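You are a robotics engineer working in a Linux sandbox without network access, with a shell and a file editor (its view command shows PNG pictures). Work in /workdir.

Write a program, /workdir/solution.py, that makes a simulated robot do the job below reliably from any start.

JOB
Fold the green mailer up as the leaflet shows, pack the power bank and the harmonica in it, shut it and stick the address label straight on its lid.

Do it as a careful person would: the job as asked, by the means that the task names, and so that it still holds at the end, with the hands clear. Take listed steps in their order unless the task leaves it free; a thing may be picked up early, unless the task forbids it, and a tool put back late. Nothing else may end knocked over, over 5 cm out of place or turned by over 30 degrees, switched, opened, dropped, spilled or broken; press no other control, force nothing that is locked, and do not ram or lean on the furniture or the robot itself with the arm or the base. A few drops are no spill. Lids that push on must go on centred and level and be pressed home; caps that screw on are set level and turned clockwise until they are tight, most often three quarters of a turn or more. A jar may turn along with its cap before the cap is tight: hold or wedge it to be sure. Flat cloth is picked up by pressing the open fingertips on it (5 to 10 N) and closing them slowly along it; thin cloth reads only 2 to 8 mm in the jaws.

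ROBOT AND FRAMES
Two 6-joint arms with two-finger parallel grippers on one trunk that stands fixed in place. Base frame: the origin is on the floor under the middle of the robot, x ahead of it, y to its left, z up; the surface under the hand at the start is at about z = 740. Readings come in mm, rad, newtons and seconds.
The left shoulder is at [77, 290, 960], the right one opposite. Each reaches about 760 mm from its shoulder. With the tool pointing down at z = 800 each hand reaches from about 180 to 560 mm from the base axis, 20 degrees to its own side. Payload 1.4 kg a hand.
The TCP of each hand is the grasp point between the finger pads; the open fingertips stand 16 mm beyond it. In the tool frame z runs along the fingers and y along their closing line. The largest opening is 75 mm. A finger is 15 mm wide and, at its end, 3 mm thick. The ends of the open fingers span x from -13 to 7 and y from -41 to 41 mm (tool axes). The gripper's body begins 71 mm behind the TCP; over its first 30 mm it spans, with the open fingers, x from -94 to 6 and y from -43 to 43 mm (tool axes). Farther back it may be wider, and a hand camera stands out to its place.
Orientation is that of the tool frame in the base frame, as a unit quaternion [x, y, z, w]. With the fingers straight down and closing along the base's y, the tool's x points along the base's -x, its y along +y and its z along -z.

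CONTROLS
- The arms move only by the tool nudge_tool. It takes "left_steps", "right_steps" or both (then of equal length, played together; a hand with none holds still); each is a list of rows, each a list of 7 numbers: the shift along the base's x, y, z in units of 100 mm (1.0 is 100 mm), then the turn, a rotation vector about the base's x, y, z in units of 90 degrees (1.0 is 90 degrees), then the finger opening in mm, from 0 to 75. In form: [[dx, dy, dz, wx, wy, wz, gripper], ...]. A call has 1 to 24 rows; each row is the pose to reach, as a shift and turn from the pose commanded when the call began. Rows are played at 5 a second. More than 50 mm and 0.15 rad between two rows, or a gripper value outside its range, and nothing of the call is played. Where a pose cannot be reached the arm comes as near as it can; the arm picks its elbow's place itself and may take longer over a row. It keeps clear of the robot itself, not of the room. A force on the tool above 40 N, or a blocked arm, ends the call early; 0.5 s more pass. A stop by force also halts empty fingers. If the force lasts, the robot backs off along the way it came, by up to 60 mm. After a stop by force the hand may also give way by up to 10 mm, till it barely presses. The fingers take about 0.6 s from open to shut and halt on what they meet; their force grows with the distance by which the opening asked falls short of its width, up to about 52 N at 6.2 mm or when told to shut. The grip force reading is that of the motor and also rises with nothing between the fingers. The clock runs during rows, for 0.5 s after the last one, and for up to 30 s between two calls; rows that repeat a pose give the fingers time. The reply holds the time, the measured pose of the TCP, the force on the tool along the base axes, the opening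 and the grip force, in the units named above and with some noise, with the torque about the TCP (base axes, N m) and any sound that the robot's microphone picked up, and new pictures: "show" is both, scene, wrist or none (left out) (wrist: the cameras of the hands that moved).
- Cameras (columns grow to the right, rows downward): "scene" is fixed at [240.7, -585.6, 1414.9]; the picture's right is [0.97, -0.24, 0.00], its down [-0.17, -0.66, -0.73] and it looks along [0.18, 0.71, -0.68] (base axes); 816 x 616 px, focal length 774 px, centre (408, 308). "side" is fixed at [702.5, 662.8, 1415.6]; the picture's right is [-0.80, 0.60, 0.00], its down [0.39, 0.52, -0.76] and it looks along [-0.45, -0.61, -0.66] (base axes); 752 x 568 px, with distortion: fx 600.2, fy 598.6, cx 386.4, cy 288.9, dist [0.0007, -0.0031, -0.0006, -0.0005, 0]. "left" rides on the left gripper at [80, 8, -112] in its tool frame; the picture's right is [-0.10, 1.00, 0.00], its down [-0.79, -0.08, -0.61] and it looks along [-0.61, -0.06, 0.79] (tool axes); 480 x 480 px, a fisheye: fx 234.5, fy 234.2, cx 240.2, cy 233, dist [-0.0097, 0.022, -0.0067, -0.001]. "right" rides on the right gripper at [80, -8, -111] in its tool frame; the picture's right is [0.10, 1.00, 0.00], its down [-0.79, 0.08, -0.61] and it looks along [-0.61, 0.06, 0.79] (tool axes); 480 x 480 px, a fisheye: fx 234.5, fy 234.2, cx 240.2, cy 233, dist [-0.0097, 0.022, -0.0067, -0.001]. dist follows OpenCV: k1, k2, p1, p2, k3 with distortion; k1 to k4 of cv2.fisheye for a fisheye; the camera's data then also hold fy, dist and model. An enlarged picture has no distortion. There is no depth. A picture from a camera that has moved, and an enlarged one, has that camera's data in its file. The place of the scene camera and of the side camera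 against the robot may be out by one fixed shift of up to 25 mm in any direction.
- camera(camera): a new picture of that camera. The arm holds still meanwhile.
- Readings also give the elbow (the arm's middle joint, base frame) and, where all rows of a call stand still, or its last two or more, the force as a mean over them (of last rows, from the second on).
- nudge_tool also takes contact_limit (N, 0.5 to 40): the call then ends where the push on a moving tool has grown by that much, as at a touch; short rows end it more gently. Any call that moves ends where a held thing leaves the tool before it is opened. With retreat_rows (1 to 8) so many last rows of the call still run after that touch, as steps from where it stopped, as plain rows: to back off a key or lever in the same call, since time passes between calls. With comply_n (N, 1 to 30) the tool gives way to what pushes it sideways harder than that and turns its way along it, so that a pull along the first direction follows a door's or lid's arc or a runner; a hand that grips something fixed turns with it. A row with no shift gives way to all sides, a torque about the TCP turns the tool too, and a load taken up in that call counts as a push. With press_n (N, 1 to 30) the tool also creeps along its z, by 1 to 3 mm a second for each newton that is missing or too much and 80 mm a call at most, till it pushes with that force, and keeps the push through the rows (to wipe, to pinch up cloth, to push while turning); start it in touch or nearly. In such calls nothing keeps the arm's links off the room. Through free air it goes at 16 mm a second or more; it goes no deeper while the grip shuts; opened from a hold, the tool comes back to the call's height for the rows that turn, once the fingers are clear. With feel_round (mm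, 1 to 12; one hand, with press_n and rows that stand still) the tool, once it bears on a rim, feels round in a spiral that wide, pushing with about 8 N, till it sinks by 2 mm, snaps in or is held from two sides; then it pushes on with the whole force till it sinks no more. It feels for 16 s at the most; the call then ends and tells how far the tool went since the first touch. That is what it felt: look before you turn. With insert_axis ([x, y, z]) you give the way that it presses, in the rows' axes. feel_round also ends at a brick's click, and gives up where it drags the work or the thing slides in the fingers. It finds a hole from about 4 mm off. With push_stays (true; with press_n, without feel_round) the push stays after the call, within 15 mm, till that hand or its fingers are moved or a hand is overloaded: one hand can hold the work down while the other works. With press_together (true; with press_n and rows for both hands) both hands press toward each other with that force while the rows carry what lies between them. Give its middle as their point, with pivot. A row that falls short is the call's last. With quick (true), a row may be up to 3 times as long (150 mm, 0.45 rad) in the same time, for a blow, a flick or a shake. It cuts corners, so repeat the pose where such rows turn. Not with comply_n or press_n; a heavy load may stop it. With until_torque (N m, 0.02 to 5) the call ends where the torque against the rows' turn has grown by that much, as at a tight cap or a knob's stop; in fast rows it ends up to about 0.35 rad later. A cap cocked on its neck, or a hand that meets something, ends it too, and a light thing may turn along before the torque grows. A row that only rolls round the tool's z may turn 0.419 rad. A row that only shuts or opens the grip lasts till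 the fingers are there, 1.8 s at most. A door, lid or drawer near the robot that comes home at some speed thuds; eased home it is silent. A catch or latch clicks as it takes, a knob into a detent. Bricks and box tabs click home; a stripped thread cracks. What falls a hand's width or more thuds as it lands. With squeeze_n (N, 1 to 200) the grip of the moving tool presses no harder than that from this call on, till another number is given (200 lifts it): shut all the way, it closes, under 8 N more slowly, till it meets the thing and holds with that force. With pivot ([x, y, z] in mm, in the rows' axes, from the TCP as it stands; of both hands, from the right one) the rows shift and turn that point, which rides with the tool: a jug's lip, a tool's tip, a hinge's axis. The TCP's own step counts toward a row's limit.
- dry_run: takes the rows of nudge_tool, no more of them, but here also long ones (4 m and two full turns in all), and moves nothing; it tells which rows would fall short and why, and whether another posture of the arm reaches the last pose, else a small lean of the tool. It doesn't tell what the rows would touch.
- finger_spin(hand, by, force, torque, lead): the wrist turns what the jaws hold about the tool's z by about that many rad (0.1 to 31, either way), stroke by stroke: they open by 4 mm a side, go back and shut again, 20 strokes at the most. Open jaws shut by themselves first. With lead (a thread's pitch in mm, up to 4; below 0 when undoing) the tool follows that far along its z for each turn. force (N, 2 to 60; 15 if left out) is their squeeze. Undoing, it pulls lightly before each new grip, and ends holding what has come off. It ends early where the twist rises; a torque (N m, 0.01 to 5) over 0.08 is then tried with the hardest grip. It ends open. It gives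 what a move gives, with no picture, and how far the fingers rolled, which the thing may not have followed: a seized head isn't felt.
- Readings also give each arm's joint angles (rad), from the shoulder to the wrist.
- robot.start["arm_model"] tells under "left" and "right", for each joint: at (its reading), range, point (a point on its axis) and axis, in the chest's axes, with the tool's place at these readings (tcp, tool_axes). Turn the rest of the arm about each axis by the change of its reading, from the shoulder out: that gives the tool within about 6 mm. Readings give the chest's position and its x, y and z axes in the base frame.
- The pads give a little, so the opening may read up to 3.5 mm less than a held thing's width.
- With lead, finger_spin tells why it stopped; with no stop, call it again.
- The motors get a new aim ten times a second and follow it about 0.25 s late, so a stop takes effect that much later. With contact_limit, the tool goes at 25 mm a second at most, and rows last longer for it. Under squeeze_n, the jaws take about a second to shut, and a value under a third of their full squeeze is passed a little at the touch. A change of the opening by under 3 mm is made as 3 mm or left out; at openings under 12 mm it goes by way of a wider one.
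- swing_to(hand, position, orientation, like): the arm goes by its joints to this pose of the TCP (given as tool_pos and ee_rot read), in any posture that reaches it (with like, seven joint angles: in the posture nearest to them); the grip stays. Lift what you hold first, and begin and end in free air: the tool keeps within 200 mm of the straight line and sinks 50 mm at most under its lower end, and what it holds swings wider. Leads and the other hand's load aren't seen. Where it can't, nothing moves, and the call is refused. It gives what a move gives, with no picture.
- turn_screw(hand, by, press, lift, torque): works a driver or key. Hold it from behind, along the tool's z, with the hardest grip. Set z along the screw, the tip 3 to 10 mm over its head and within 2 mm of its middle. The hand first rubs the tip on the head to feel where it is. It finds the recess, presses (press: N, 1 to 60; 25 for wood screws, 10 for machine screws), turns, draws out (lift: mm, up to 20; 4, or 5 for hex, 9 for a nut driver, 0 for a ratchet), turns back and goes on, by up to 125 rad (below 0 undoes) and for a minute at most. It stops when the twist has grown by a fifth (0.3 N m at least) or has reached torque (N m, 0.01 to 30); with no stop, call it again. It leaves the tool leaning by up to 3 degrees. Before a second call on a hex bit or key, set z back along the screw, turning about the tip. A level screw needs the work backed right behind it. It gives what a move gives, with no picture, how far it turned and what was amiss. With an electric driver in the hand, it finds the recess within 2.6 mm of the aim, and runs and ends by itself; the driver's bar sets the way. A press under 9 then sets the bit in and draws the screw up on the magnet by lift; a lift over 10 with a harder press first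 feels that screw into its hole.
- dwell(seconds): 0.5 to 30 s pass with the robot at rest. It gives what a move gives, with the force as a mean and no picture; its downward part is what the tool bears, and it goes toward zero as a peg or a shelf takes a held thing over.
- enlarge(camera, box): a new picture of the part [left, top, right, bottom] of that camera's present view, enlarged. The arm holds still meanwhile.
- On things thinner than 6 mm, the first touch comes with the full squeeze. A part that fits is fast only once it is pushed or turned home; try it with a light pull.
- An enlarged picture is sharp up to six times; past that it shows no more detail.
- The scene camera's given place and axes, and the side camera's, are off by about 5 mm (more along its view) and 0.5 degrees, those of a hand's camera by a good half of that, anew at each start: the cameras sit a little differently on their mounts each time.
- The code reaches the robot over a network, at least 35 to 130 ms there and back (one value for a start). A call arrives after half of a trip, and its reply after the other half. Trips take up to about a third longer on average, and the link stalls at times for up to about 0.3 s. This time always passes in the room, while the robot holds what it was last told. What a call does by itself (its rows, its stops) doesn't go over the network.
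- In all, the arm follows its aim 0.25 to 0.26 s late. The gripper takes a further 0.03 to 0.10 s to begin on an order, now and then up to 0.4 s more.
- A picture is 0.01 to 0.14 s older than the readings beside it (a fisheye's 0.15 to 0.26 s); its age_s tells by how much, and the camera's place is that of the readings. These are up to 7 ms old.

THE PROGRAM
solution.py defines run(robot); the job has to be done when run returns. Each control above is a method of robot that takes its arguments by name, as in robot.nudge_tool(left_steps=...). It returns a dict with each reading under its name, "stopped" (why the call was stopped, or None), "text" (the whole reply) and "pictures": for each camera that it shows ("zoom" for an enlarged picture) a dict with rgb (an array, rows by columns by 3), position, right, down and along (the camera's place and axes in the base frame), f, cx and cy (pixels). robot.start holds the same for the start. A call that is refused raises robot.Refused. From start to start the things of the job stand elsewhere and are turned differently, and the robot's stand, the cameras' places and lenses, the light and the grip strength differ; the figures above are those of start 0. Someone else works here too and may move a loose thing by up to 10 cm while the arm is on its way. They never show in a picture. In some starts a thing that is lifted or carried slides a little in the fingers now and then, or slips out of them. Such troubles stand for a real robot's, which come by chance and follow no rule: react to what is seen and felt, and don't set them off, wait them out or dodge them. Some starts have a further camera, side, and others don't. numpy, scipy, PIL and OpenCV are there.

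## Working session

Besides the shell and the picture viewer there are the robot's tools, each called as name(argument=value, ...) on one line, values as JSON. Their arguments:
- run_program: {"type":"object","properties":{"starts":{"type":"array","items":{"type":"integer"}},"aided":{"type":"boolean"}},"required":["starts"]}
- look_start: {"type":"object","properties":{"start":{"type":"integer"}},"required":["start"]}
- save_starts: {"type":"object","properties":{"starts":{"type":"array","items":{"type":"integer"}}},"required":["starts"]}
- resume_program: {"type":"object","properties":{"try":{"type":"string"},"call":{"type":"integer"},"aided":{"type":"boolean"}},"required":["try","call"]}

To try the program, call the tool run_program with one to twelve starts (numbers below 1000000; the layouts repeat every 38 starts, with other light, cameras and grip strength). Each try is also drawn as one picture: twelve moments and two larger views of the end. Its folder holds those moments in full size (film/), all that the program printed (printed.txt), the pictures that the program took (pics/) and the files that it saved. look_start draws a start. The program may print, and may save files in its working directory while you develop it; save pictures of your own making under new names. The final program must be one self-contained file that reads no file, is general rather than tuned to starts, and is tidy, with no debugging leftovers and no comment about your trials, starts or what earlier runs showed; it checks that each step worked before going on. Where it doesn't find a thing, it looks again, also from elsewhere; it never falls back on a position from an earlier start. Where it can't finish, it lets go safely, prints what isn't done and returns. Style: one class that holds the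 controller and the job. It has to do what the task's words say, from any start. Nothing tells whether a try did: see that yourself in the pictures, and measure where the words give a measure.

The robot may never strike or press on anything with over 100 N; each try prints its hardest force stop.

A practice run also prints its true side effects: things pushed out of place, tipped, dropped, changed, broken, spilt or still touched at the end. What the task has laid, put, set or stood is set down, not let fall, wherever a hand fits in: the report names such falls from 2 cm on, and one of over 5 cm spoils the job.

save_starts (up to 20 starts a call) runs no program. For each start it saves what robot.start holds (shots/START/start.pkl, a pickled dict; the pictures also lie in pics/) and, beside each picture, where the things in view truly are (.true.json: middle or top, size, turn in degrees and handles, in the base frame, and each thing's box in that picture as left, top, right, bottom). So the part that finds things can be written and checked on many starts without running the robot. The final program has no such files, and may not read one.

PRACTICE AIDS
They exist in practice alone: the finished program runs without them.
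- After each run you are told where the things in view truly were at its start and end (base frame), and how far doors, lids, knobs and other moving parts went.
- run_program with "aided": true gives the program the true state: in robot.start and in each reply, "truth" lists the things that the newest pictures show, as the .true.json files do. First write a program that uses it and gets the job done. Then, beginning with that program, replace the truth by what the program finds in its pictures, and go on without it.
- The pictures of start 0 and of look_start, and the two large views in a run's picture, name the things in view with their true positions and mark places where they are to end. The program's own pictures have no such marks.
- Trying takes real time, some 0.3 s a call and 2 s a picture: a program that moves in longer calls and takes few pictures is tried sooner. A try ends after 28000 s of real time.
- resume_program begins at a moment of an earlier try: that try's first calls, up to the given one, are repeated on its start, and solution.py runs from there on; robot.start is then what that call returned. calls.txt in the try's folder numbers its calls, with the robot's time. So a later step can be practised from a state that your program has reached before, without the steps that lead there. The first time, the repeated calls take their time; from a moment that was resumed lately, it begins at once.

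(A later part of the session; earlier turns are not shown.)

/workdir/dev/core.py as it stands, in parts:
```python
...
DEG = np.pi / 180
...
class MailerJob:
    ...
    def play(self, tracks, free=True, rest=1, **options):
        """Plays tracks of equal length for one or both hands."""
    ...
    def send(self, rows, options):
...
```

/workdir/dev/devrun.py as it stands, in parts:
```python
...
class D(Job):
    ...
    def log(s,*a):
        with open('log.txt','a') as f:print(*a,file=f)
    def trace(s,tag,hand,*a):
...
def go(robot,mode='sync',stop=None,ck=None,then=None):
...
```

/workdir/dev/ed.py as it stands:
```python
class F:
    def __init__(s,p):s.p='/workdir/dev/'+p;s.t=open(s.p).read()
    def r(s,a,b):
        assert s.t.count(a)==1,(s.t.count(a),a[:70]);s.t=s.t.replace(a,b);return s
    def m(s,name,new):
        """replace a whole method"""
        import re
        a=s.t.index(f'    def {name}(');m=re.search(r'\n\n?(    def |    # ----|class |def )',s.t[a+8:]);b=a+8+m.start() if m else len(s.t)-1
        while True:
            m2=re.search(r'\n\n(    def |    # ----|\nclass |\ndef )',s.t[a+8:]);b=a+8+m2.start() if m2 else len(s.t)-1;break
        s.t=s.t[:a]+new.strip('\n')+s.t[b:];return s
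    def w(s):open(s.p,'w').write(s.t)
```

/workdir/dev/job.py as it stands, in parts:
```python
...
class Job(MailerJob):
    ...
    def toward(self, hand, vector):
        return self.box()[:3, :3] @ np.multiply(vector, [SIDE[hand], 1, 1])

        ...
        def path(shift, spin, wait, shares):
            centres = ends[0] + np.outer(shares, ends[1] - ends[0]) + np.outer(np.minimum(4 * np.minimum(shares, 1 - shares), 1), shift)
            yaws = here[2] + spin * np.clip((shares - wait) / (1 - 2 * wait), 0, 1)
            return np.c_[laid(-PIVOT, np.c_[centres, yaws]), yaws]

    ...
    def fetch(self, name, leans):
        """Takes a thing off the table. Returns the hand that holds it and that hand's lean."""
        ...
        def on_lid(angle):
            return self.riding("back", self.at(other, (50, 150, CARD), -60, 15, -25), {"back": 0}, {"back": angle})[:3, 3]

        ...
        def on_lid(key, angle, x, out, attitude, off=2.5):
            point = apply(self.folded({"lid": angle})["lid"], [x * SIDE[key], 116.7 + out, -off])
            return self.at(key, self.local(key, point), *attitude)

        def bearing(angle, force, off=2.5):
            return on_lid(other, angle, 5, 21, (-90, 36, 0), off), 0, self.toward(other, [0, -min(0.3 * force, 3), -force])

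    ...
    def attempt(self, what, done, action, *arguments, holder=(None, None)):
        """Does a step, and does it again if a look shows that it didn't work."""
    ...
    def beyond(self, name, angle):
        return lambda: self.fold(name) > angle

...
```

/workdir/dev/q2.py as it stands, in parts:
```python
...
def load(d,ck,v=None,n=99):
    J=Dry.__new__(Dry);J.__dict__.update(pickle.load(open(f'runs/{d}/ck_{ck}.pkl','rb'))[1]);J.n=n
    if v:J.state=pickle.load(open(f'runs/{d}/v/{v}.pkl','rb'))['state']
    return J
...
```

```bash
cd /workdir; cut -c1-260 runs/068_start126/log.txt | tail -24
```

```text
110 F [-0.6, -1.3, 4.3] T [-0.09, 0.15, -0.15] q [-20.6  -4.2 139.2  13.9 104.7  19.6] aim-q [-0.7  0.8  0.9 -1.9  1.2  0.9] err [ 0.8 -0.8  0.8] None
45 F [1.1, -1.6, 3.6] T [0.02, 0.11, 0.14] q [-20.9   7.2 146.8  -5.7 104.3  19.4] aim-q [-0.6  0.7  0.7 -1.5 -1.4 -1.1] err [1.0 0.3 0.2] None
8 F [1.8, -2.3, 4.3] T [-0.02, 0.15, 0.13] q [-21.2  15.9 148.9 -16.6 103.9  19.1] aim-q [-0.5  0.9  0.8 -1.8 -1.2 -1.0] err [1.3 0.7 1.4] None
settled F [0.8, -0.5, 4.5] T [0.03, 0.19, 0.02] q [-21.1  15.9 149.0 -16.9 103.6  19.1] aim-q [-0.0  1.0  0.7 -1.5 -1.0  0.4] err [1.1 0.6 0.9] None
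grip F [-1.3, -1.0, 9.7] T [-0.02, 0.33, -0.04] q [-21.3  17.6 149.3 -18.1 104.0  19.4] aim-q [-0.0  1.7  0.9 -2.2  1.2  0.8] err [-2.3 -0.3  1.5] None
grip F [-1.6, -1.0, 9.4] T [0.03, 0.2, 0.18] q [-20.9  17.6 149.3 -18.1 103.9  18.9] aim-q [ 0.6  1.7  0.6 -2.2 -0.4 -0.8] err [-2.4 -0.6  1.0] None
grip F [-2.4, -2.6, 8.6] T [0.0, 0.24, -0.04] q [-21.3  17.7 149.3 -18.6 104.0  18.9] aim-q [-0.5  1.6  0.3 -1.7 -0.7  1.3] err [-1.3  0.2  1.3] None
grip F [-4.7, 1.1, 9.7] T [-0.12, 0.16, -0.12] q [-20.8  17.8 149.3 -18.6 103.9  19.1] aim-q [ 0.5  1.5 -0.0 -1.7 -1.4  1.2] err [-1.5  0.2  1.1] None
110 F [1.7, 1.0, -3.9] T [0.02, -0.16, -0.08] q [-20.6  -5.2 139.1  13.9 102.5  19.9] aim-q [-0.3 -0.9 -1.1  1.4  0.9  0.5] err [ 5.9 -4.5  5.6] None
45 F [0.5, -1.6, 4.4] T [-0.16, 0.08, -0.01] q [-21.2   7.3 146.9  -5.6 104.0  19.1] aim-q [-0.5  0.8  0.7 -1.5  0.9 -1.0] err [-0.2  0.2 -0.7] None
8 F [1.1, 1.6, 5.0] T [0.03, 0.17, 0.02] q [-21.0  16.1 149.0 -16.5 103.8  19.1] aim-q [-0.1  0.9  0.7 -1.8 -0.5  0.3] err [-0.7 -0.5 -0.3] None
settled F [1.1, 1.6, 5.0] T [0.03, 0.17, 0.02] q [-21.0  16.1 149.0 -16.5 103.8  19.1] aim-q [-0.1  0.9  0.7 -1.8 -0.5  0.3] err [-0.7 -0.5 -0.3] None
grip F [-1.2, -3.1, 12.5] T [0.02, 0.37, -0.06] q [-21.3  17.6 149.5 -18.3 103.9  19.2] aim-q [-0.5  1.7  0.7 -2.1 -0.1  0.8] err [-2.7 -0.5  1.2] None
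grip F [-9.4, -1.3, 9.2] T [0.1, 0.15, 0.0] q [-20.7  17.6 149.4 -18.3 104.1  19.2] aim-q [ 0.4  1.7 -1.3 -2.1 -0.5  0.8] err [-2.2 -0.8  1.0] None
grip F [-7.2, -3.9, 7.3] T [0.21, 0.02, 0.06] q [-21.2  17.7 149.3 -18.6 104.0  19.2] aim-q [-0.6  1.6 -1.2 -1.7 -1.5  0.8] err [-1.2  0.0  1.2] None
grip F [-8.1, -3.0, 8.1] T [0.05, -0.03, -0.02] q [-21.0  17.7 149.3 -18.6 104.1  19.3] aim-q [-0.2  1.6 -1.2 -1.7 -1.6  0.7] err [-1.4  0.1  1.2] None
END 586 23.0
```

```bash
cd /workdir/dev; python - <<'E'
from ed import F
F('job.py').r('''            return on_lid(other, angle, 5, 21, (-90, 36, 0), off), 0, self.toward(other, [0, -min(0.3 * force, 3), -force])
''','''            return on_lid(other, angle, 5, 25, (-90, 36, 0), off), 0, self.toward(other, [0, -min(0.42 * force, 5), -force])
''').r('''                       other: [bearing(lid, 7 + 0.3 * (lid - 50)) for lid in lids]}, False, rest=0)
            self.trace("both", hand, lids[-1])
        self.play({other: [bearing(70, force) for force in (13, 15)]}, False)
        self.load[other] = 15
''','''                       other: [bearing(lid, 9 + 0.5 * (lid - 50)) for lid in lids]}, False, rest=0)
            self.trace("both", hand, lids[-1])
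            self.trace("both", other, lids[-1])
        self.play({other: [bearing(70, 18)] * 2}, False)
        self.load[other] = 18
        self.trace("held", other)
''').w()
E
cd /workdir; cat > solution.py <<'E'
import sys
sys.path.insert(0,'/workdir/dev')
import devrun
from job import *
def shut(J):
    J.attempt("shut the lid", J.beyond("lid", 85), J.shut, "right")
def probe(J):
    h='left';send=J.send
    def sent(rows,o):
        try:return send(rows,o)
        finally:
            r=J.reply;J.log(J.robot.n,len(rows),'F',r['left_contact_force'],'T',r['left_ft_torque'],'q',np.round(J.joints[h]/DEG,1),'aim-q',np.round((rows[-1].get(h,[J.aim[h]])[0]-J.joints[h])/DEG,1),'open',r['left_opening'],r['stopped'])
            if r['stopped']:J.log(r['text'][:700],[t for t in r.get('truth',[]) if 'harm' in t['name']])
    J.send=sent
    try:J.fetch('harmonica',[32])
    except Unfinished as e:J.log(e)
def run(robot):
    if robot.start['t']>1100:devrun.go(robot,'see',ck='/workdir/runs/067_start142/ck_622.pkl',then=shut)
    else:devrun.go(robot,'see',ck='/workdir/runs/067_start126/ck_570.pkl',then=probe)
E
ls runs/067_start142/ck_62*; sed -n '622p' runs/067_start142/calls.txt; sed -n '570p' runs/067_start126/calls.txt
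```

```text
runs/067_start142/ck_622.pkl
622 1111.5 s camera
570 1020.6 s camera
```

resume_program(try="067_start142", call=622, aided=true)

```text
start 142: the program ran to its end; ended at 1162 s after 30 calls; force stops 0; side effects: none; picture: runs/069_start142/film.png
truly, at the start (base frame, mm): green mailer middle [442.0, -14.0, 741.0], turned -89.0 degrees; power bank middle [601.0, 232.0, 749.0], turned -97.0 degrees; green mailer inside top [446.0, -14.0, 743.0], turned -89.0 degrees; harmonica middle [452.0, 264.0, 749.0], turned -114.0 degrees; address label middle [607.0, -338.0, 815.0], turned -122.0 degrees; green mailer right front ear middle [357.0, -142.0, 741.0], turned to -0.0 degrees (shut 90.0, open 0.0); green mailer right wall top middle [444.0, -179.0, 741.0], turned to 0.0 degrees (shut 90.0, open 0.0); green mailer right outer wall middle [444.0, -147.0, 741.0], turned to -0.0 degrees (shut 90.0, open 0.0); green mailer right inner wall middle [445.0, -211.0, 741.0], turned to 0.0 degrees (shut 90.0, open 0.0); green mailer front wall middle [354.0, -16.0, 741.0], turned to 0.0 degrees (shut 90.0, open 0.0); green mailer right back ear middle [530.0, -139.0, 741.0], turned to 0.0 degrees (shut 90.0, open 0.0); green mailer back wall middle [530.0, -13.0, 741.0], turned to -0.0 degrees (shut 90.0, open 0.0); green mailer right lid wing middle [619.0, -125.0, 741.0], turned to 0.0 degrees (shut 90.0, open 0.0); green mailer left front ear middle [353.0, 111.0, 741.0], turned to -0.0 degrees (shut 90.0, open 0.0); green mailer left outer wall middle [440.0, 118.0, 741.0], turned to -0.0 degrees (shut 90.0, open 0.0); green mailer lid middle [616.0, -11.0, 741.0], turned to -0.0 degrees (shut 90.0, open 0.0)
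truly, at the end (base frame, mm): green mailer middle [404.0, 0.0, 741.0], turned -90.0 degrees; power bank middle [402.0, 45.0, 752.0], turned -180.0 degrees; green mailer inside top [408.0, 0.0, 743.0], turned -90.0 degrees; harmonica middle [403.0, -33.0, 752.0], turned 135.0 degrees; address label middle [607.0, -338.0, 815.0], turned -122.0 degrees; green mailer left wall top middle [403.0, 101.0, 799.0], turned to 93.0 degrees (shut 90.0, open 0.0); green mailer right wall top middle [405.0, -100.0, 799.0], turned to 93.4 degrees (shut 90.0, open 0.0); green mailer left front ear middle [370.0, 100.0, 770.0], turned to 89.5 degrees (shut 90.0, open 0.0); green mailer left outer wall middle [403.0, 104.0, 771.0], turned to 89.5 degrees (shut 90.0, open 0.0); green mailer right front ear middle [372.0, -100.0, 770.0], turned to 89.5 degrees (shut 90.0, open 0.0); green mailer right outer wall middle [405.0, -103.0, 771.0], turned to 89.5 degrees (shut 90.0, open 0.0); green mailer left inner wall middle [403.0, 97.0, 771.0], turned to 86.3 degrees (shut 90.0, open 0.0); green mailer left lid wing middle [404.0, 91.0, 776.0], turned to 92.6 degrees (shut 90.0, open 0.0); green mailer right inner wall middle [405.0, -96.0, 771.0], turned to 85.8 degrees (shut 90.0, open 0.0); green mailer right lid wing middle [405.0, -91.0, 776.0], turned to 92.5 degrees (shut 90.0, open 0.0); green mailer left back ear middle [436.0, 101.0, 769.0], turned to 89.5 degrees (shut 90.0, open 0.0)
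truly, parts that move: green mailer right front ear turns from 90 (shut) to 0 (open) degrees: -0 at the start, -65.2 to 161.5 on the way, 89.5 at the end; green mailer right wall top turns from 90 (shut) to 0 (open) degrees: 0 at the start, 0 to 99.6 on the way, 93.4 at the end; green mailer right outer wall turns from 90 (shut) to 0 (open) degrees: -0 at the start, -0 to 90.4 on the way, 89.5 at the end; green mailer right inner wall turns from 90 (shut) to 0 (open) degrees: 0 at the start, 0 to 104.3 on the way, 85.8 at the end; green mailer front wall turns from 90 (shut) to 0 (open) degrees: 0 at the start, 0 to 156.9 on the way, 89.3 at the end; green mailer right back ear turns from 90 (shut) to 0 (open) degrees: 0 at the start, -52.1 to 164.9 on the way, 89.5 at the end; green mailer back wall turns from 90 (shut) to 0 (open) degrees: -0 at the start, -0 to 154.7 on the way, 90.9 at the end; green mailer right lid wing turns from 90 (shut) to 0 (open) degrees: 0 at the start, -2 to 171.1 on the way, 92.5 at the end
```

resume_program(try="067_start126", call=570, aided=true)

```text
start 126: the program ran to its end; ended at 1033 s after 7 calls; force stops 0; side effects: left harmonica is still touched; picture: runs/070_start126/film.png
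truly, at the start (base frame, mm): green mailer middle [398.0, -62.0, 741.0], turned -106.0 degrees; power bank middle [519.0, 297.0, 749.0], turned 15.0 degrees; green mailer inside top [402.0, -63.0, 743.0], turned -106.0 degrees; harmonica middle [402.0, 256.0, 749.0], turned 0.0 degrees; address label middle [498.0, -347.0, 815.0], turned -93.0 degrees; green mailer right outer wall middle [361.0, -189.0, 741.0], turned to -0.0 degrees (shut 90.0, open 0.0); green mailer left front ear middle [350.0, 83.0, 741.0], turned to -0.0 degrees (shut 90.0, open 0.0); green mailer right wall top middle [352.0, -221.0, 741.0], turned to 0.0 degrees (shut 90.0, open 0.0); green mailer right front ear middle [279.0, -159.0, 741.0], turned to -0.0 degrees (shut 90.0, open 0.0); green mailer right inner wall middle [343.0, -251.0, 741.0], turned to 0.0 degrees (shut 90.0, open 0.0); green mailer right back ear middle [446.0, -208.0, 741.0], turned to 0.0 degrees (shut 90.0, open 0.0); green mailer left wall top middle [444.0, 96.0, 741.0], turned to 0.0 degrees (shut 90.0, open 0.0); green mailer left outer wall middle [435.0, 65.0, 741.0], turned to -0.0 degrees (shut 90.0, open 0.0); green mailer front wall middle [313.0, -38.0, 741.0], turned to 0.0 degrees (shut 90.0, open 0.0); green mailer left inner wall middle [453.0, 127.0, 741.0], turned to 0.0 degrees (shut 90.0, open 0.0); green mailer back wall middle [482.0, -87.0, 741.0], turned to -0.0 degrees (shut 90.0, open 0.0)
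truly, at the end (base frame, mm): green mailer middle [386.0, 8.0, 741.0], turned -93.0 degrees; power bank middle [384.0, 54.0, 752.0], turned -3.0 degrees; green mailer inside top [390.0, 8.0, 743.0], turned -93.0 degrees; harmonica middle [352.0, 438.0, 767.0], turned 44.0 degrees; address label middle [498.0, -347.0, 815.0], turned -93.0 degrees; green mailer right lid wing middle [441.0, -109.0, 858.0], turned to -1.1 degrees (shut 90.0, open 0.0); green mailer right wall top middle [380.0, -92.0, 799.0], turned to 93.6 degrees (shut 90.0, open 0.0); green mailer right front ear middle [347.0, -90.0, 769.0], turned to 89.5 degrees (shut 90.0, open 0.0); green mailer right outer wall middle [380.0, -95.0, 771.0], turned to 89.5 degrees (shut 90.0, open 0.0); green mailer right inner wall middle [380.0, -88.0, 771.0], turned to 85.6 degrees (shut 90.0, open 0.0); green mailer right back ear middle [413.0, -94.0, 769.0], turned to 89.5 degrees (shut 90.0, open 0.0); green mailer lid middle [447.0, 4.0, 857.0], turned to -1.2 degrees (shut 90.0, open 0.0); green mailer tuck flap middle [449.0, 4.0, 940.0], turned to 0.0 degrees (shut 90.0, open 0.0); label feeder middle [539.0, -349.0, 777.0], turned -93.0 degrees; green mailer front wall middle [327.0, 11.0, 770.0], turned to 89.7 degrees (shut 90.0, open 0.0); green mailer back wall middle [445.0, 5.0, 771.0], turned to 89.4 degrees (shut 90.0, open 0.0)
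truly, parts that move: green mailer right outer wall turns from 90 (shut) to 0 (open) degrees: -0 at the start, -0 to 90.4 on the way, 89.5 at the end; green mailer left front ear turns from 90 (shut) to 0 (open) degrees: -0 at the start, -62.6 to 163.6 on the way, 89.5 at the end; green mailer right wall top turns from 90 (shut) to 0 (open) degrees: 0 at the start, 0 to 99.6 on the way, 93.6 at the end; green mailer right front ear turns from 90 (shut) to 0 (open) degrees: -0 at the start, -62.6 to 163 on the way, 89.5 at the end; green mailer right inner wall turns from 90 (shut) to 0 (open) degrees: 0 at the start, 0 to 101.5 on the way, 85.6 at the end; green mailer right back ear turns from 90 (shut) to 0 (open) degrees: 0 at the start, -46.5 to 163.7 on the way, 89.5 at the end; green mailer left wall top turns from 90 (shut) to 0 (open) degrees: 0 at the start, -0.3 to 99.4 on the way, 93.6 at the end; green mailer left outer wall turns from 90 (shut) to 0 (open) degrees: -0 at the start, -5.8 to 90.4 on the way, 89.5 at the end
```

```bash
cd /workdir; cut -c1-170 runs/069_start142/log.txt | tail -26; echo; cut -c1-260 runs/070_start126/log.txt | tail -16
```

```text
#622 t1111 STEP shut the lid
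     38.17 0.47 1.0 err [3.4 0.0 0.5] {tuck:70,lid:39,Rwing:92,Lwing:93} box(2, -10, 0, 0)
     50.0 -1.66 1.08 err [ 2.9  1.1 -1.3] {tuck:73,lid:51,Rwing:92,Lwing:93} box(2, -10, 0, 0)
#627 lid drawn 1.08 -1.66 err [ 2.9  1.1 -1.3] {tuck:73,lid:51,Rwing:92,Lwing:93} box(2, -10, 0, 0)
#633 lid held err [ 2.8  1.7 -3.2] {tuck:74,lid:52,Lwing:93,Rwing:92} box(2, -10, 0, 0)
     83.06 -0.12 1.08 err [ 3.2 -3.8 -3.7] {tuck:82,lid:55,Lwing:93,Rwing:92} box(2, -10, 0, 0)
     99.53 3.05 1.06 err [ 3.2 -6.3 -4.7] {tuck:97,lid:57,Lwing:93,Rwing:92} box(2, -10, 0, 0)
     116.0 5.42 1.61 err [ 1.8 -6.7 -4.7] {tuck:116,lid:57,Lwing:93,Rwing:92} box(2, -10, 0, 0)
     116.0 3.68 2.59 err [ 1.5 -4.6 -3.4] {tuck:118,lid:56,Rwing:92,Lwing:93} box(2, -10, 0, 0)
     116.0 1.5 3.25 err [ 2.1 -2.1 -2.2] {tuck:121,lid:56,Rwing:92,Lwing:93} box(2, -10, 0, 0)
#638 tuck in 3.25 1.5 err [ 2.1 -2.1 -2.2] {tuck:121,lid:56,Rwing:92,Lwing:93} box(2, -10, 0, 0)
#639 both 59 err [ 4.4 -4.3 -6.2] {tuck:112,lid:65,Rwing:92,Lwing:93} box(2, -10, 0, 0)
#639 both 59 err [ 3.6  0.5 -6.0] {tuck:112,lid:65,Rwing:92,Lwing:93} box(2, -10, 0, 0)
#640 both 67 err [ 8.0 -3.0 -6.5] {tuck:109,lid:74,Rwing:92,Lwing:93} box(2, -10, 0, 0)
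#640 both 67 err [ 4.1  1.0 -6.7] {tuck:109,lid:74,Rwing:92,Lwing:93} box(2, -10, 0, 0)
#641 held err [ 1.9  1.0 -6.0] {tuck:110,lid:76,Rwing:92,Lwing:93} box(2, -10, 0, 0)
#642 tuck left err [-0.8  3.8  2.0] {lid:90,Lwing:93,tuck:90,Rwing:92} box(2, -11, 1, 0)
     80 -14.71 3 err [ 12.7 -10.3 -14.7] {lid:90,tuck:90,Rwing:92,Lwing:93} box(2, -11, 1, 0)
     92 1.89 0.35 err [1.3 1.0 1.9] {lid:91,tuck:89,Rwing:92,Lwing:93} box(2, -11, 1, 0)
#644 lid down 0.35 1.89 err [1.3 1.0 1.9] {lid:91,tuck:89,Rwing:92,Lwing:93} box(2, -11, 1, 0)
#646 lid down err [1.1 1.4 1.8] {lid:91,tuck:88,Rwing:92,Lwing:93} box(2, -11, 0, 0)
#648 lid free err [ 1.6 -0.5 -0.8] {Rwing:92,Lwing:93,lid:92} box(2, -11, 0, 0)
#652 see [414.6   3.0 -89.6] moved [-0.8  0.6  0.1] {lid:90,tuck:92,Rwing:95,Lwing:92} 0.96 [87, 98] ERR [10.6  3.0 -0.1] 
END 652 1161.5

571 15 F [1.0, -0.5, 3.2] T [-0.13, 0.13, -0.12] q [-20.9  -4.9 139.6  13.8 104.3  20.1] aim-q [ 0.1  0.7  0.7 -1.1  1.9  1.0] open 60.3 None
#572 t1024 harmonica 0.34 [-0.1 -0.4 -0.4 -0.1  0.6  0.4  0.5  0.4] -1.12
  sight harmonica 3.5 [-1.9  1.7 -0.0]
573 8 F [1.1, -2.1, 4.5] T [-0.06, 0.13, 0.1] q [-21.2   6.9 146.7  -5.0 104.1  19.2] aim-q [-0.0  0.7  0.4 -1.0 -0.2 -0.4] open 60.3 None
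#574 t1027 harmonica 0.16 [-0.5  0.0 -0.3 -0.2  0.2  0.1  0.2  0.1] -3.11
  sight harmonica 0.9 [-1.5  1.2 -0.7]
575 5 F [0.7, -0.2, 4.3] T [0.0, 0.16, 0.12] q [-20.9  16.5 148.9 -16.8 103.5  18.9] aim-q [ 0.6  0.6  0.6 -1.5 -0.6 -0.6] open 60.3 None
576 8 F [-2.0, -2.1, 12.4] T [-0.32, 0.41, -0.04] q [-21.3  17.9 149.4 -19.2 104.4  18.8] aim-q [ 0.2  1.6  0.5 -1.1  1.2  0.4] open 27.4 None
577 4 F [0.2, 1.1, -7.0] T [0.14, -0.1, 0.0] q [-20.8  14.1 147.9 -15.9 103.8  19.1] aim-q [ 0.8 -1.8 -1.2  1.8 -0.5  1.1] open 27.4 None
#577 gripped 27.4 err [ 6.0 10.7  6.9] {} box(-4, 1, 0, 0)
END 577 1032.8
```

```bash
cd /workdir
sed -n '1,/    def blocks/p' dev/core.py
```

```text
"""Folds the green mailer, packs it, shuts it and labels it."""
import functools
import itertools
import re

import cv2
import numpy as np
from scipy.ndimage import map_coordinates
from scipy.spatial.transform import Rotation

TUNE = dict(bias=-0.2, drop=8, red=1.6, tan=3, prior=15, still=30, held=20, free=3, warm=0.22, dim=0.3)
HANDS = ("left", "right")
OTHER = {"left": "right", "right": "left"}
SIDE = {"left": -1, "right": 1}
DEG = np.pi / 180
UP = np.array([0.0, 0.0, 1.0])
TABLE = 740.0
CARD = 3.0
JOINTS = [0, 1, 3, 4, 5, 6]
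TIP = np.array([1.0, 0.0, 16.0])
ELBOW = 55 * DEG

CELL = 4.0
GRID = np.dstack(np.meshgrid(np.arange(-60, 1000, CELL), np.arange(-880, 800, CELL), indexing="ij"))
WIDEST = 62 * DEG

# Half length, half width, and the heights of foot and top.
THINGS = {"power bank": (44, 23, TABLE, TABLE + 18), "harmonica": (46, 13, TABLE, TABLE + 18),
          "label": (28, 42, TABLE + 75, TABLE + 75)}
ITEMS = ("power bank", "harmonica")

# An arm's errors: joint zeros, backlash, sag, shift and turn of its foot, shift and turn of its camera.
ARM_MEAN = np.r_[0, 0, 0.7, 0, 0, 0, 0.15, 0.1, 0.03, 0.15, 0.13, 0.18, 0.05, -0.27, 0.85, 0.35,
                 0, 0, -1.5, 0, -0.75, 0, np.zeros(6)]
ARM_SPREAD = np.r_[0.6, 1, 1, 3.5, 2, 2.5, [0.04] * 6, 0.04, 0.08, 0.25, 0.25,
                   14, 8, 5, 0.7, 0.6, 0.3, 3, 3, 3, 0.25, 0.25, 0.25]
FRICTION = np.array([0.33, 1.35, 0.9, 1.15, 1.05, 0.88]) * DEG
STIFFNESS = np.array([80.0, 80.0, 80.0, 10.0, 10.0, 10.0]) * 1000


def mirrored(points):
    return [(-x, y) for x, y in points[::-1]]


def blank_panels():
    """The flat blank: name -> (parent, point on the hinge, hinge axis, outline, numbers of the cut edges)."""
    notch = [(5, -108.7), (8.7, -112.5), (10, -117.8), (99.9, -117.8), (99.9, -58.9)]
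    tuck = [(88, 231.2), (88, 266), (84.3, 275.7), (78, 282.6), (67, 286.3)]
    panels = {
        "base": (None, (0, 0), (1, 0), [(103.3, -58.9), (103.3, 58.9), (-103.3, 58.9), (-103.3, -58.9)], []),
        "front": ("base", (0, -58.9), (-1, 0), mirrored(notch) + [(0, -107.5)] + notch, [1, 8]),
        "back": ("base", (0, 58.9), (1, 0), [(99.9, 58.9), (99.9, 116.7), (-99.9, 116.7), (-99.9, 58.9)], []),
        "lid": ("back", (0, 116.7), (1, 0), [(92.1, 116.7), (92.1, 231.2), (-92.1, 231.2), (-92.1, 116.7)], []),
        "tuck": ("lid", (0, 231.2), (1, 0), tuck + mirrored(tuck), range(9)),
    }
    ear = [(99.9, 62.7), (153, 62.7), (156.2, 66), (156.2, 99.7), (132, 113.6), (99.9, 116.1)]
    wing = [(92.1, 120), (101, 122.7), (112.6, 129.8), (123.2, 140), (133.4, 154.2), (142.1, 170.5),
            (142.1, 209.8), (92.1, 227.8)]
    sides = {
        "front ear": ("front", 99.9, [(x, -y) for x, y in ear[::-1]], range(5)),
        "back ear": ("back", 99.9, ear, range(5)),
        "outer": ("base", 103.3, [(103.3, -61), (161.2, -61), (161.2, 61), (103.3, 61)], [0, 2]),
        "top": ("outer", 161.2, [(161.2, -57.3), (168.1, -57), (168.1, 57), (161.2, 57.3)], []),
        "inner": ("top", 168.1, [(168.1, -57), (226.1, -53.7), (226.1, 53.7), (168.1, 57)], range(3)),
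        "wing": ("lid", 92.1, wing, range(7)),
    }
    for side, sign in (("right", 1), ("left", -1)):
        for name, (parent, x, outline, cut) in sides.items():
            parent = f"{side} {parent}" if parent in sides else parent
            if sign < 0:
                outline, cut = mirrored(outline), [len(outline) - 2 - k for k in cut]
            panels[f"{side} {name}"] = (parent, (sign * x, 0), (0, -sign), outline, cut)
    return {name: (parent, np.array([*point, 0.0]), np.array([*axis, 0.0]), np.array(outline, float), list(cut))
            for name, (parent, point, axis, outline, cut) in panels.items()}


def prism(outline, cut):
    """The planes (normal, offset) that bound a panel, and which of them are cut edges."""
    sides = np.roll(outline, -1, 0) - outline
    planes = np.c_[sides[:, 1], -sides[:, 0], np.zeros(len(sides))]
    planes = np.c_[planes, (planes[:, :2] * outline).sum(1)]
    outer = (planes[:, :2] @ outline.T).max(1) < planes[:, 3] + 1e-6
    return (np.vstack([planes[outer], (0, 0, 1, CARD / 2), (0, 0, -1, CARD / 2)]),
            np.r_[np.isin(np.arange(len(sides)), cut)[outer], False, False])


def branch(name):
    """A panel and all that hang on it."""
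    return [name] + [below for child, panel in PANELS.items() if panel[0] == name for below in branch(child)]


PANELS = blank_panels()
PRISMS = {name: prism(*panel[3:]) for name, panel in PANELS.items()}
NAMES = list(PANELS)
BLANK = [panel[3] for panel in PANELS.values()]
ARM_AT = {"left": slice(0, 28), "right": slice(28, 56)}
BOX_AT = slice(56, 59)
FOLD_AT = {name: 58 + k for k, name in enumerate(NAMES) if k}
STATES = 58 + len(NAMES)


class Unfinished(Exception):
    """A step that could not be done."""


def unit(v):
    v = np.asarray(v, float)
    return v / np.maximum(np.linalg.norm(v, axis=-1, keepdims=True), 1e-12)


def skew(v):
    return np.array([[0, -v[2], v[1]], [v[2], 0, -v[0]], [-v[1], v[0], 0]])


def turn(vector):
    angle = np.sqrt(np.dot(vector, vector))
    if angle < 1e-12:
        return np.eye(3)
    k = skew(np.asarray(vector) / angle)
    return np.eye(3) + np.sin(angle) * k + (1 - np.cos(angle)) * k @ k


def turn_of(matrix):
    return cv2.Rodrigues(np.ascontiguousarray(matrix))[0].ravel()


def frame(position=(0, 0, 0), axes=np.eye(3)):
    t = np.eye(4)
    t[:3, :3], t[:3, 3] = axes, position
    return t


def hinge(point, vector):
    r = turn(vector)
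    return frame(point - r @ point, r)


def inverse(t):
    return frame(-t[:3, :3].T @ t[:3, 3], t[:3, :3].T)


def apply(t, points):
    return np.asarray(points, float) @ t[:3, :3].T + t[:3, 3]


def angle_between(a, b):
    return np.linalg.norm(turn_of(b[:3, :3] @ a[:3, :3].T))


def blend(a, b, share):
    """The pose that lies the given share of the way from a to b."""
    return frame(a[:3, 3] + share * (b[:3, 3] - a[:3, 3]), turn(share * turn_of(b[:3, :3] @ a[:3, :3].T)) @ a[:3, :3])


def hold_at(point, heading, lean_x=0.0, lean_y=0.0):
    """A fingertip pose: the camera side faces the heading, and the wrist leans toward +x and +y (degrees)."""
    c, s = np.cos(heading * DEG), np.sin(heading * DEG)
    down = np.array([[c, s, 0], [s, -c, 0], [0, 0, -1.0]])
    return frame(point, turn(np.array([-lean_y, lean_x, 0]) * DEG) @ down)


def project(lens, local):
    """Pixels (centres at whole numbers) of points given in the camera's axes."""
    x, y, z = local[..., 0], local[..., 1], local[..., 2]
    if lens.get("model") == "fisheye":
        radius = np.hypot(x, y) + 1e-9
        angle = np.arctan2(radius, z)
        scale = angle * np.polyval([*lens["dist"][::-1], 1], angle ** 2) / radius
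    else:
        scale = 1 / np.maximum(z, 1e-3)
    return np.stack([lens["cx"] + lens["f"] * scale * x, lens["cy"] + lens.get("fy", lens["f"]) * scale * y], -1) - 0.5


def disc(radius):
    return cv2.getStructuringElement(cv2.MORPH_ELLIPSE, (2 * radius + 1, 2 * radius + 1))


def rectangle(left, right, near, far):
    return np.array([(left, near), (right, near), (right, far), (left, far)], float)


def laid(outline, place):
    """An outline, turned and shifted to a place (x, y, degrees), or to each of many."""
    place = np.asarray(place, float)
    points = (outline[..., 0] + 1j * outline[..., 1]) * np.exp(1j * DEG * place[..., 2:]) + place[..., :1] + 1j * place[..., 1:2]
    return np.stack([points.real, points.imag], -1).reshape(place.shape[:-1] + outline.shape)


def on_map(cells, points):
    return map_coordinates(cells, np.moveaxis((points - GRID[0, 0]) / CELL, -1, 0), order=1, mode="nearest")


def shortfall(value, least, scale):
    """A cost that grows with how far a value falls short of the least that will do."""
    return (np.maximum(least - value, 0) / scale) ** 2


def drawn(outlines, origin=GRID[0, 0], shape=GRID.shape[:2]):
    """The cells of the map that some outlines cover."""
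    cells = np.zeros(shape, np.uint8)
    for outline in outlines:
        cv2.fillPoly(cells, [np.round((outline - origin)[:, ::-1] / CELL).astype(np.int32)], 1)
    return cells


def distance_from(cells):
    return cv2.distanceTransform(np.uint8(cells == 0), cv2.DIST_L2, 5) * CELL


def best_place(layers, yaws, allowed=True):
    """The score and place at which a pattern fits best. Each layer is (map, outlines it fills, outlines left out)."""
    best, radius = (-1, None), int(max(np.linalg.norm(np.vstack(layer[1]), axis=1).max() for layer in layers) / CELL) + 2
    for yaw in yaws:
        scores = []
        for evidence, *outlines in layers:
            filled, left_out = (drawn([laid(outline, (0, 0, yaw)) for outline in part], -radius * CELL, (2 * radius + 1,) * 2)
                                for part in outlines)
            pattern = np.float32(filled > left_out)
            scores.append(cv2.filter2D(np.float32(evidence), -1, pattern / pattern.sum(), borderType=cv2.BORDER_CONSTANT))
        score = np.where(allowed, (np.mean(scores, 0) + np.min(scores, 0)) / 2, -1)
        if score.max() > best[0]:
            best = score.max(), np.r_[GRID[np.unravel_index(score.argmax(), score.shape)], yaw]
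    return best


def best_rectangle(evidence, centre):
    """The outline of the rectangle round a point that takes in the most of a map's evidence."""
    steps, middle, best = np.arange(-1440, 1441, 8.0), 180, (-np.inf, None)
    for yaw in range(90):
        points = laid(np.dstack(np.meshgrid(steps, steps, indexing="ij")), (*centre, yaw))
        cells, spans = sample(evidence, (points - GRID[0, 0])[..., ::-1] / CELL), [(middle - 20, middle + 20)] * 2
        for axis in (0, 1, 0, 1):
            sums = np.nan_to_num(np.moveaxis(cells, axis, 0)[:, slice(*spans[1 - axis])], nan=-0.1).sum(1).cumsum()
            spans[axis] = sums[:middle].argmin(), middle + sums[middle:].argmax()
        if (score := sums[spans[1][1]] - sums[spans[1][0]]) > best[0]:
            best = score, laid(rectangle(*steps[np.ravel(spans)] + 4), (*centre, yaw))
    return best[1]


def placed(place, height=TABLE):
    return frame([*place[:2], height], turn(place[2] * DEG * UP))


def sample(image, pixels):
    return map_coordinates(image, [pixels[..., 1], pixels[..., 0]], order=1, mode="constant", cval=np.nan)


def inside(outline, points):
    a, b = outline, np.roll(outline, -1, 0)
    x, y = points[..., 0, None], points[..., 1, None]
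    rise = np.where(b[:, 1] == a[:, 1], 1e-9, b[:, 1] - a[:, 1])
    crossed = ((a[:, 1] > y) != (b[:, 1] > y)) & (x < a[:, 0] + (y - a[:, 1]) * (b[:, 0] - a[:, 0]) / rise)
    return crossed.sum(-1) % 2 == 1


@functools.lru_cache(maxsize=None)
def hand_balls(opening):
    """Balls (x, y, z, radius) that cover a gripper, its wrist and its camera, in the fingertips' frame."""
    balls = []
    for depth in (2, 7, 13, 20, 28, 36, 45, 54, 62):
        back = np.interp(depth, [0, 7, 29, 50, 63, 70], [-6, -12, -32, -52, -72, -95])
        half = np.interp(depth, [0, 6, 26, 70], [2.5, 3, 7, 27]) / 2
        for x in np.linspace(back + half, 6 - half, int((6 - back) / max(2 * half, 8)) + 2):
            balls += [(x, side * (opening / 2 + half), -depth, half) for side in (-1, 1)]
    wide = max(46, opening / 2 + 27) - 10
    balls += [(x, y, -depth, 10) for x in np.linspace(-85, -4, 6) for y in np.linspace(-wide, wide, 7) for depth in (81, 95)]
    balls += [(-45, 0, -depth, 31) for depth in (125, 150, 175)]
    balls += [(x, 0, -136, 8) for x in range(-5, 75, 13)] + [(85, 0, -136, 23)]
    return np.array(balls)


def block_gaps(block, balls):
    """How far each ball is from a block (pose, half sizes), and the direction away from it."""
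    pose, half = block
    local = apply(inverse(pose), balls[:, :3])
    over = abs(local) - half
    outside = np.maximum(over, 0) + 1e-6 * (over == over.max(1, keepdims=True))
    gaps = np.linalg.norm(outside, axis=1) + np.minimum(over.max(1), 0) - balls[:, 3]
    return gaps, unit(outside * np.sign(local)) @ pose[:3, :3].T


def panel_gaps(frames, name, balls):
    """How far each ball is from a panel."""
    local, a = apply(inverse(frames[name]), balls[:, :3]), PANELS[name][3]
    side = np.roll(a, -1, 0) - a
    offset = local[:, None, :2] - a
    share = np.clip((offset * side).sum(2) / (side ** 2).sum(1), 0, 1)
    beside = np.linalg.norm(offset - share[..., None] * side, axis=2).min(1) * ~inside(a, local[:, :2])
    return np.hypot(beside, np.maximum(abs(local[:, 2]) - CARD / 2, 0)) - balls[:, 3]


def cast(frames, names, eye, rays, behind=None):
    """For rays (3 x n) from an eye: one over the distance to the nearest of some panels, and whether a cut edge is hit."""
    nearest, edge = (np.zeros(rays.shape[1], np.float32), np.zeros(rays.shape[1], bool)) if behind is None else map(np.copy, behind)
    for name in names:
        planes, cut = PRISMS[name]
        normals = planes[:, :3] @ frames[name][:3, :3].T
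        gaps = planes[:, 3] + normals @ (frames[name][:3, 3] - eye)
        crossings = np.float32(normals / gaps[:, None]) @ rays
        entry = crossings[gaps < 0].min(0, initial=1)
        hit = np.nonzero(entry > np.maximum(crossings[gaps > 0].max(0), nearest))[0]
        nearest[hit] = entry[hit]
        edge[hit] = (crossings[cut & (gaps < 0)][:, hit] == entry[hit]).any(0)
    return nearest, edge


def rays_through(lens, pixels):
    """The directions (camera axes) in which pixels of a fisheye look."""
    flat = (pixels + 0.5 - [lens["cx"], lens["cy"]]) / [lens["f"], lens["fy"]]
    radius, angles = np.linalg.norm(flat, axis=-1), np.linspace(0, 1.6, 200)
    angle = np.interp(radius, angles * np.polyval([*lens["dist"][::-1], 1], angles ** 2), angles)
    return np.c_[unit(flat) * np.sin(angle)[:, None], np.cos(angle)]


class MailerJob:
    """The controller of both arms, the estimate of arms and mailer, and the steps of the job."""

    def __init__(self, robot):
        self.robot = robot
        self.reply = robot.start
        self.model, self.joints, self.command, self.aim, self.way = {}, {}, {}, {}, {}
        self.lag, self.lag_spread, self.grip, self.goal, self.mount = {}, {}, {}, {}, {}
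        self.obstacles, self.clicks = {}, 0
        chest = np.array(robot.start["chest position"])
        for hand in HANDS:
            m = robot.start["arm_model"][hand]
            axes = Rotation.from_matrix(np.array(m["tool_axes"]).T).as_matrix()
            self.model[hand] = dict(at=np.array(m["at"])[JOINTS], range=np.array(m["range"])[JOINTS],
                                    point=np.array(m["point"])[JOINTS] + chest, axis=unit(m["axis"])[JOINTS],
                                    tool=frame(np.array(m["tcp"]) + chest, axes))
            self.way[hand] = np.zeros(6)
            self.lag[hand] = np.stack([np.zeros(6), FRICTION], 1)
            self.lag_spread[hand] = np.array([np.diag([0.3 * f, 0.3 * f]) ** 2 for f in FRICTION])
            self.grip[hand] = robot.start[f"{hand}_opening"]
        self.state = np.r_[ARM_MEAN, ARM_MEAN, np.zeros(STATES - 56)]
        self.spread = np.diag(np.r_[ARM_SPREAD, ARM_SPREAD, 30, 30, 8, np.full(STATES - 59, 0.05)] ** 2)
        self.note(robot.start)
        for hand in HANDS:
            self.command[hand], self.aim[hand] = self.read_tool(hand), self.joints[hand]
            self.goal[hand] = self.tip(hand)

    def trace(self, *what):
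        pass

    # ---- the arms

    def chain(self, hand, q):
        """The tool's pose at these joint angles, and each joint's point and axis."""
        m, t = self.model[hand], np.eye(4)
        points, axes = np.empty((6, 3)), np.empty((6, 3))
        for j in range(6):
            points[j], axes[j] = apply(t, m["point"][j]), t[:3, :3] @ m["axis"][j]
            t = t @ hinge(m["point"][j], m["axis"][j] * (q[j] - m["at"][j]))
        return t @ m["tool"], points, axes

    def solve(self, hand, tip, seed, limits):
        """Joint angles within limits for a fingertip pose, and how far they miss it. The lean gives way to keep the elbow bent."""
        q = np.clip(seed, *limits.T)
        for _ in range(50):
            t, points, axes = self.chain(hand, q)
            place, weight = apply(t, TIP), np.array([1, 1, 1, 35, 35, 35, 20.0 * (q[2] < ELBOW)])
            error = np.r_[tip[:3, 3] - place, turn_of(tip[:3, :3] @ t[:3, :3].T), ELBOW - q[2]] * weight
            jacobian = np.vstack([np.cross(axes, place - points).T, axes.T, np.eye(6)[2]]) * weight[:, None]
            for _ in range(2):
                step = np.linalg.solve(jacobian.T @ jacobian + 9 * np.eye(6), jacobian.T @ error)
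                stuck = ((q <= limits[:, 0]) & (step < 0)) | ((q >= limits[:, 1]) & (step > 0))
                if not stuck.any():
                    break
                jacobian[:, stuck] = 0
            if abs(step).max() < 1e-4:
                break
            q = np.clip(q + step * min(1, 0.3 / abs(step).max()), *limits.T)
        return q, np.linalg.norm(error[:6])

    def weight_torques(self, hand, q):
        tool, points, axes = self.chain(hand, q)
        places = np.array([(points[1] + points[2]) / 2, (points[2] + points[3]) / 2, points[4],
                           apply(tool, [-44, 0, -120])])
        weights = np.outer([1.2, 1.0, 0.7, 0.7], -9.81 * UP)
        return np.array([np.cross(places[j:] - points[j + 1], weights[j:]).sum(0) @ axes[j + 1]
                         for j in range(4)]) / 1000

    def joint_errors(self, hand, q, way, state):
        c = state[ARM_AT[hand]]
        return (c[:6] - c[6:12] * way + np.r_[0, c[12:16] * self.weight_torques(hand, q), 0]) * DEG

    def foot(self, hand, state):
        c = state[ARM_AT[hand]]
        return frame(c[16:19]) @ hinge(self.model[hand]["point"][0], c[19:22] * DEG)

    def correction(self, hand, q, way, state):
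        """What takes a pose as read to where it truly is."""
        true = self.chain(hand, q + self.joint_errors(hand, q, way, state))[0]
        return self.foot(hand, state) @ true @ inverse(self.chain(hand, q)[0])

    def read_tool(self, hand):
        return frame(self.reply[f"{hand}_tool_pos"], Rotation.from_quat(self.reply[f"{hand}_ee_rot"]).as_matrix())

    def tip(self, hand):
        """The true pose of the fingertips' end."""
        fix = self.correction(hand, self.joints[hand], self.way[hand], self.state)
        return fix @ self.read_tool(hand) @ frame(TIP)

    def motors_for(self, hand, tip, seed):
        """The joint readings at which the fingertips truly have this pose, and by how much they miss it."""
        errors = self.joint_errors(hand, seed, 0, self.state)
        limits = self.model[hand]["range"] + errors[:, None] + [0.05, -0.05]
        target = inverse(self.foot(hand, self.state)) @ tip
        q, miss = self.solve(hand, target, seed + errors, limits)
        if miss > 5:
            q, miss = min((q, miss), self.solve(hand, target, np.r_[q[0], 0.3, 1.9, 0, 1.57, 0], limits), key=lambda found: found[1])
        return q - self.joint_errors(hand, q - errors, 0, self.state), miss

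    def arm_balls(self, hand, q, opening):
        """Balls that cover the hand and the forearm at these joint readings."""
        tool, points, _ = self.chain(hand, q + self.joint_errors(hand, q, 0, self.state))
        foot, balls = self.foot(hand, self.state), hand_balls(round(opening)).copy()
        balls[:, :3] = apply(foot @ tool @ frame(TIP), balls[:, :3])
        links = [points[4] + s * (points[3] - points[4]) for s in (0, 0.5)]
        links += [points[3] + s * (points[2] - points[3]) for s in np.linspace(0, 1, 7)]
        return np.vstack([balls, np.c_[apply(foot, links), np.full(len(links), 45.0)]])

    def blocks(self, hand):
```

```bash
cd /workdir; sed -n '/    def learn_table/,$p' dev/core.py; python -c "import pyflakes" 2>&1; which pyflakes flake8 pylint ruff
```

```text
    def learn_table(self, views):
        """Takes the table's colour, as one camera shows it, from a ring round the flat blank."""
        gap = distance_from(drawn([laid(outline, self.state[BOX_AT]) for outline in BLANK]))
        colours = np.array([[self.from_above(view, view[key])[(gap > 8) & (gap < 50)] for view in views]
                            for key in ("warmth", "tint", "light")]).reshape(3, -1)
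        return np.median(colours[:, colours[2] > 62], 1)

    def shades(self, view):
        """How much paler than the table each pixel is (1 for a grey), and how light it is against the table."""
        warmth, _, light = self.table_colour[view["hand"]]
        light = view["light"] / light
        return (warmth - view["warmth"]) / np.clip(warmth, 0.27, 0.48) - 0.65 * np.clip(light - 1, -0.4, 0.5), light

    def colour(self, view, kind):
        """How far each pixel has a kind of colour, from 0 to 1."""
        def within(values, low, high, blur):
            return np.clip(np.minimum(values - low, high - values) / blur + 0.5, 0, 1)

        pale, light = self.shades(view)
        tint, plain = view["tint"] - self.table_colour[view["hand"]][1], 1 - view["card"]
        return {"table": lambda: within(pale, -1.5, 0.5, 0.2) * within(tint, -0.12, 0.1, 0.03) * within(light, 0.4, 9, 0.15),
                "edge": lambda: cv2.dilate(within(np.hypot(*np.gradient(np.log(light + 0.1))), 0.075, 9, 0.06), disc(3)),
                "steel": lambda: np.maximum(within(pale, 0.55, 2.4, 0.25), within(light, -9, 0.45, 0.15) * (pale < 2.4)) * plain,
                "blue": lambda: within(pale, 2.2, 99, 0.7) * plain * within(light, 0.35, 9, 0.1),
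                "white": lambda: within(pale, 0.55, 2.3, 0.25) * within(light, 0.55, 9, 0.5) * plain,
                "dark": lambda: within(light, -9, 0.58, 0.15) * plain}[kind]()

    def match_blank(self, view):
        """Where the flat blank fits a picture best, and the share of it that is seen there."""
        evidence = np.nan_to_num(self.from_above(view, np.where(view["card"] > 0, 1, -1.0 * (view["light"] > 60))))
        return best_place([(evidence, BLANK, [])], range(-180, 180, 4))

    def outline(self, name, margin=0.0):
        a, b = np.add(THINGS[name][:2], margin)
        return rectangle(-a, a, -b, b)

    def match_thing(self, name, views, allowed):
        """Where a thing fits some pictures best, and how well."""
        inner, outer, top = self.outline(name, -2), self.outline(name, 4), THINGS[name][3]
        if name == "label":
            layers = [(self.evidence(views, "white", top), [inner], []),
                      (self.evidence(views, "dark", top), [rectangle(-54, 54, 0, 90)], [outer])]
            return best_place(layers, range(-180, 180, 5), allowed)
        evidence = self.evidence(views, "blue" if name == "power bank" else "steel", top)
        ends = [laid(rectangle(-8, 8, -14, 14), (side * (THINGS[name][0] + 22), 0, 0)) for side in (-1, 1)]
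        layers = [(evidence, [inner], []), (-evidence, [self.outline(name, 28)], [self.outline(name, 12)]), (-evidence, ends, [])]
        if name == "harmonica":
            layers.append((self.evidence(views, "edge", top), [self.outline(name, 3)], [self.outline(name, -5)]))
        return best_place(layers, range(0, 180, 6), allowed)

    def fit_thing(self, name, view, place):
        """Fits a thing's outline to a picture. Returns its place and how high it seems to stand, or None if it is not there."""
        a, b, foot, top = THINGS[name]
        camera, (pale, light), rise = self.camera_pose(view, self.state), self.shades(view), 0.0
        image = {"power bank": 0.4 * np.clip(pale, 0, 3), "harmonica": 0.8 * np.clip(pale, -0.25, 1.5) + np.clip(2 * light, 2.2, 4) * 0.7,
                 "label": np.clip(light, 0, 1.4) + 0.8 * np.clip(pale, 0, 1)}[name]
        image = np.where(view["masked"] & (view["light"] < 80), np.nan, image)
        ways = np.repeat([(1, 0), (-1, 0), (0, 1), (0, -1)], 2, 0)
        across = abs(ways[:, ::-1]) * [a - 5, b - 5] * np.tile([-1, 1], 4)[:, None]
        middles = ways * [a, b] + across / 2
        for reach in (12, 7, 5):
            to_camera = inverse(camera) @ placed(place, rise)
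            eye = inverse(to_camera)[:3, 3]
            beyond = ((middles - eye[:2]) * ways).sum(1)
            slopes = np.c_[ways, (middles[:, 0] * ways[:, 1] - middles[:, 1] * ways[:, 0]) * DEG, beyond / (eye[2] - top)]
            offsets = np.arange(-reach - 1.5, reach + 1.6, 0.5)
            flat = (ways * [a, b])[:, None, None] + across[:, None, None] * np.linspace(0, 1, 8)[:, None, None] + ways[:, None, None] * offsets[:, None]
            heights = np.where((beyond < 0) & (name == "power bank"), foot, top)[:, None, None, None] + 0 * flat[..., :1]
            profiles = sample(image, project(view["lens"], apply(to_camera, np.concatenate([flat, heights], -1))))
            seen = np.isfinite(profiles).all(2, keepdims=True)
            profile = np.where(seen, profiles, 0).sum(1) / np.maximum(seen.sum(1), 1)
            drops = profile[:, :-6] - profile[:, 6:]
            good = drops.max(1) > 0.15
            weights = np.maximum(drops - 0.8 * drops.max(1, keepdims=True), 1e-9)
            found = weights @ offsets[3:-3] / weights.sum(1)
            if good.sum() < 6:
                return None
            stiff = 0.35 if name in ITEMS else 9
            step = np.linalg.lstsq(np.vstack([slopes[good], (0, 0, 0, stiff)]), np.r_[found[good], -stiff * rise], rcond=None)[0]
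            place, rise = np.r_[laid(step[:2], place), place[2] + step[2]], rise + step[3]
        self.trace(name, None, drops.max(1).min(), found - slopes @ step, rise)
        return (place, rise) if (np.sort(abs(found - slopes @ step)[good])[-3:] < [3.6, 7, 8]).all() else None
Traceback (most recent call last):
  File "<string>", line 1, in <module>
    import pyflakes
ModuleNotFoundError: No module named 'pyflakes'which: no pyflakes in (/usr/local/sbin:/usr/local/bin:/usr/sbin:/usr/bin:/sbin:/bin)
which: no flake8 in (/usr/local/sbin:/usr/local/bin:/usr/sbin:/usr/bin:/sbin:/bin)
which: no pylint in (/usr/local/sbin:/usr/local/bin:/usr/sbin:/usr/bin:/sbin:/bin)
which: no ruff in (/usr/local/sbin:/usr/local/bin:/usr/sbin:/usr/bin:/sbin:/bin)
```

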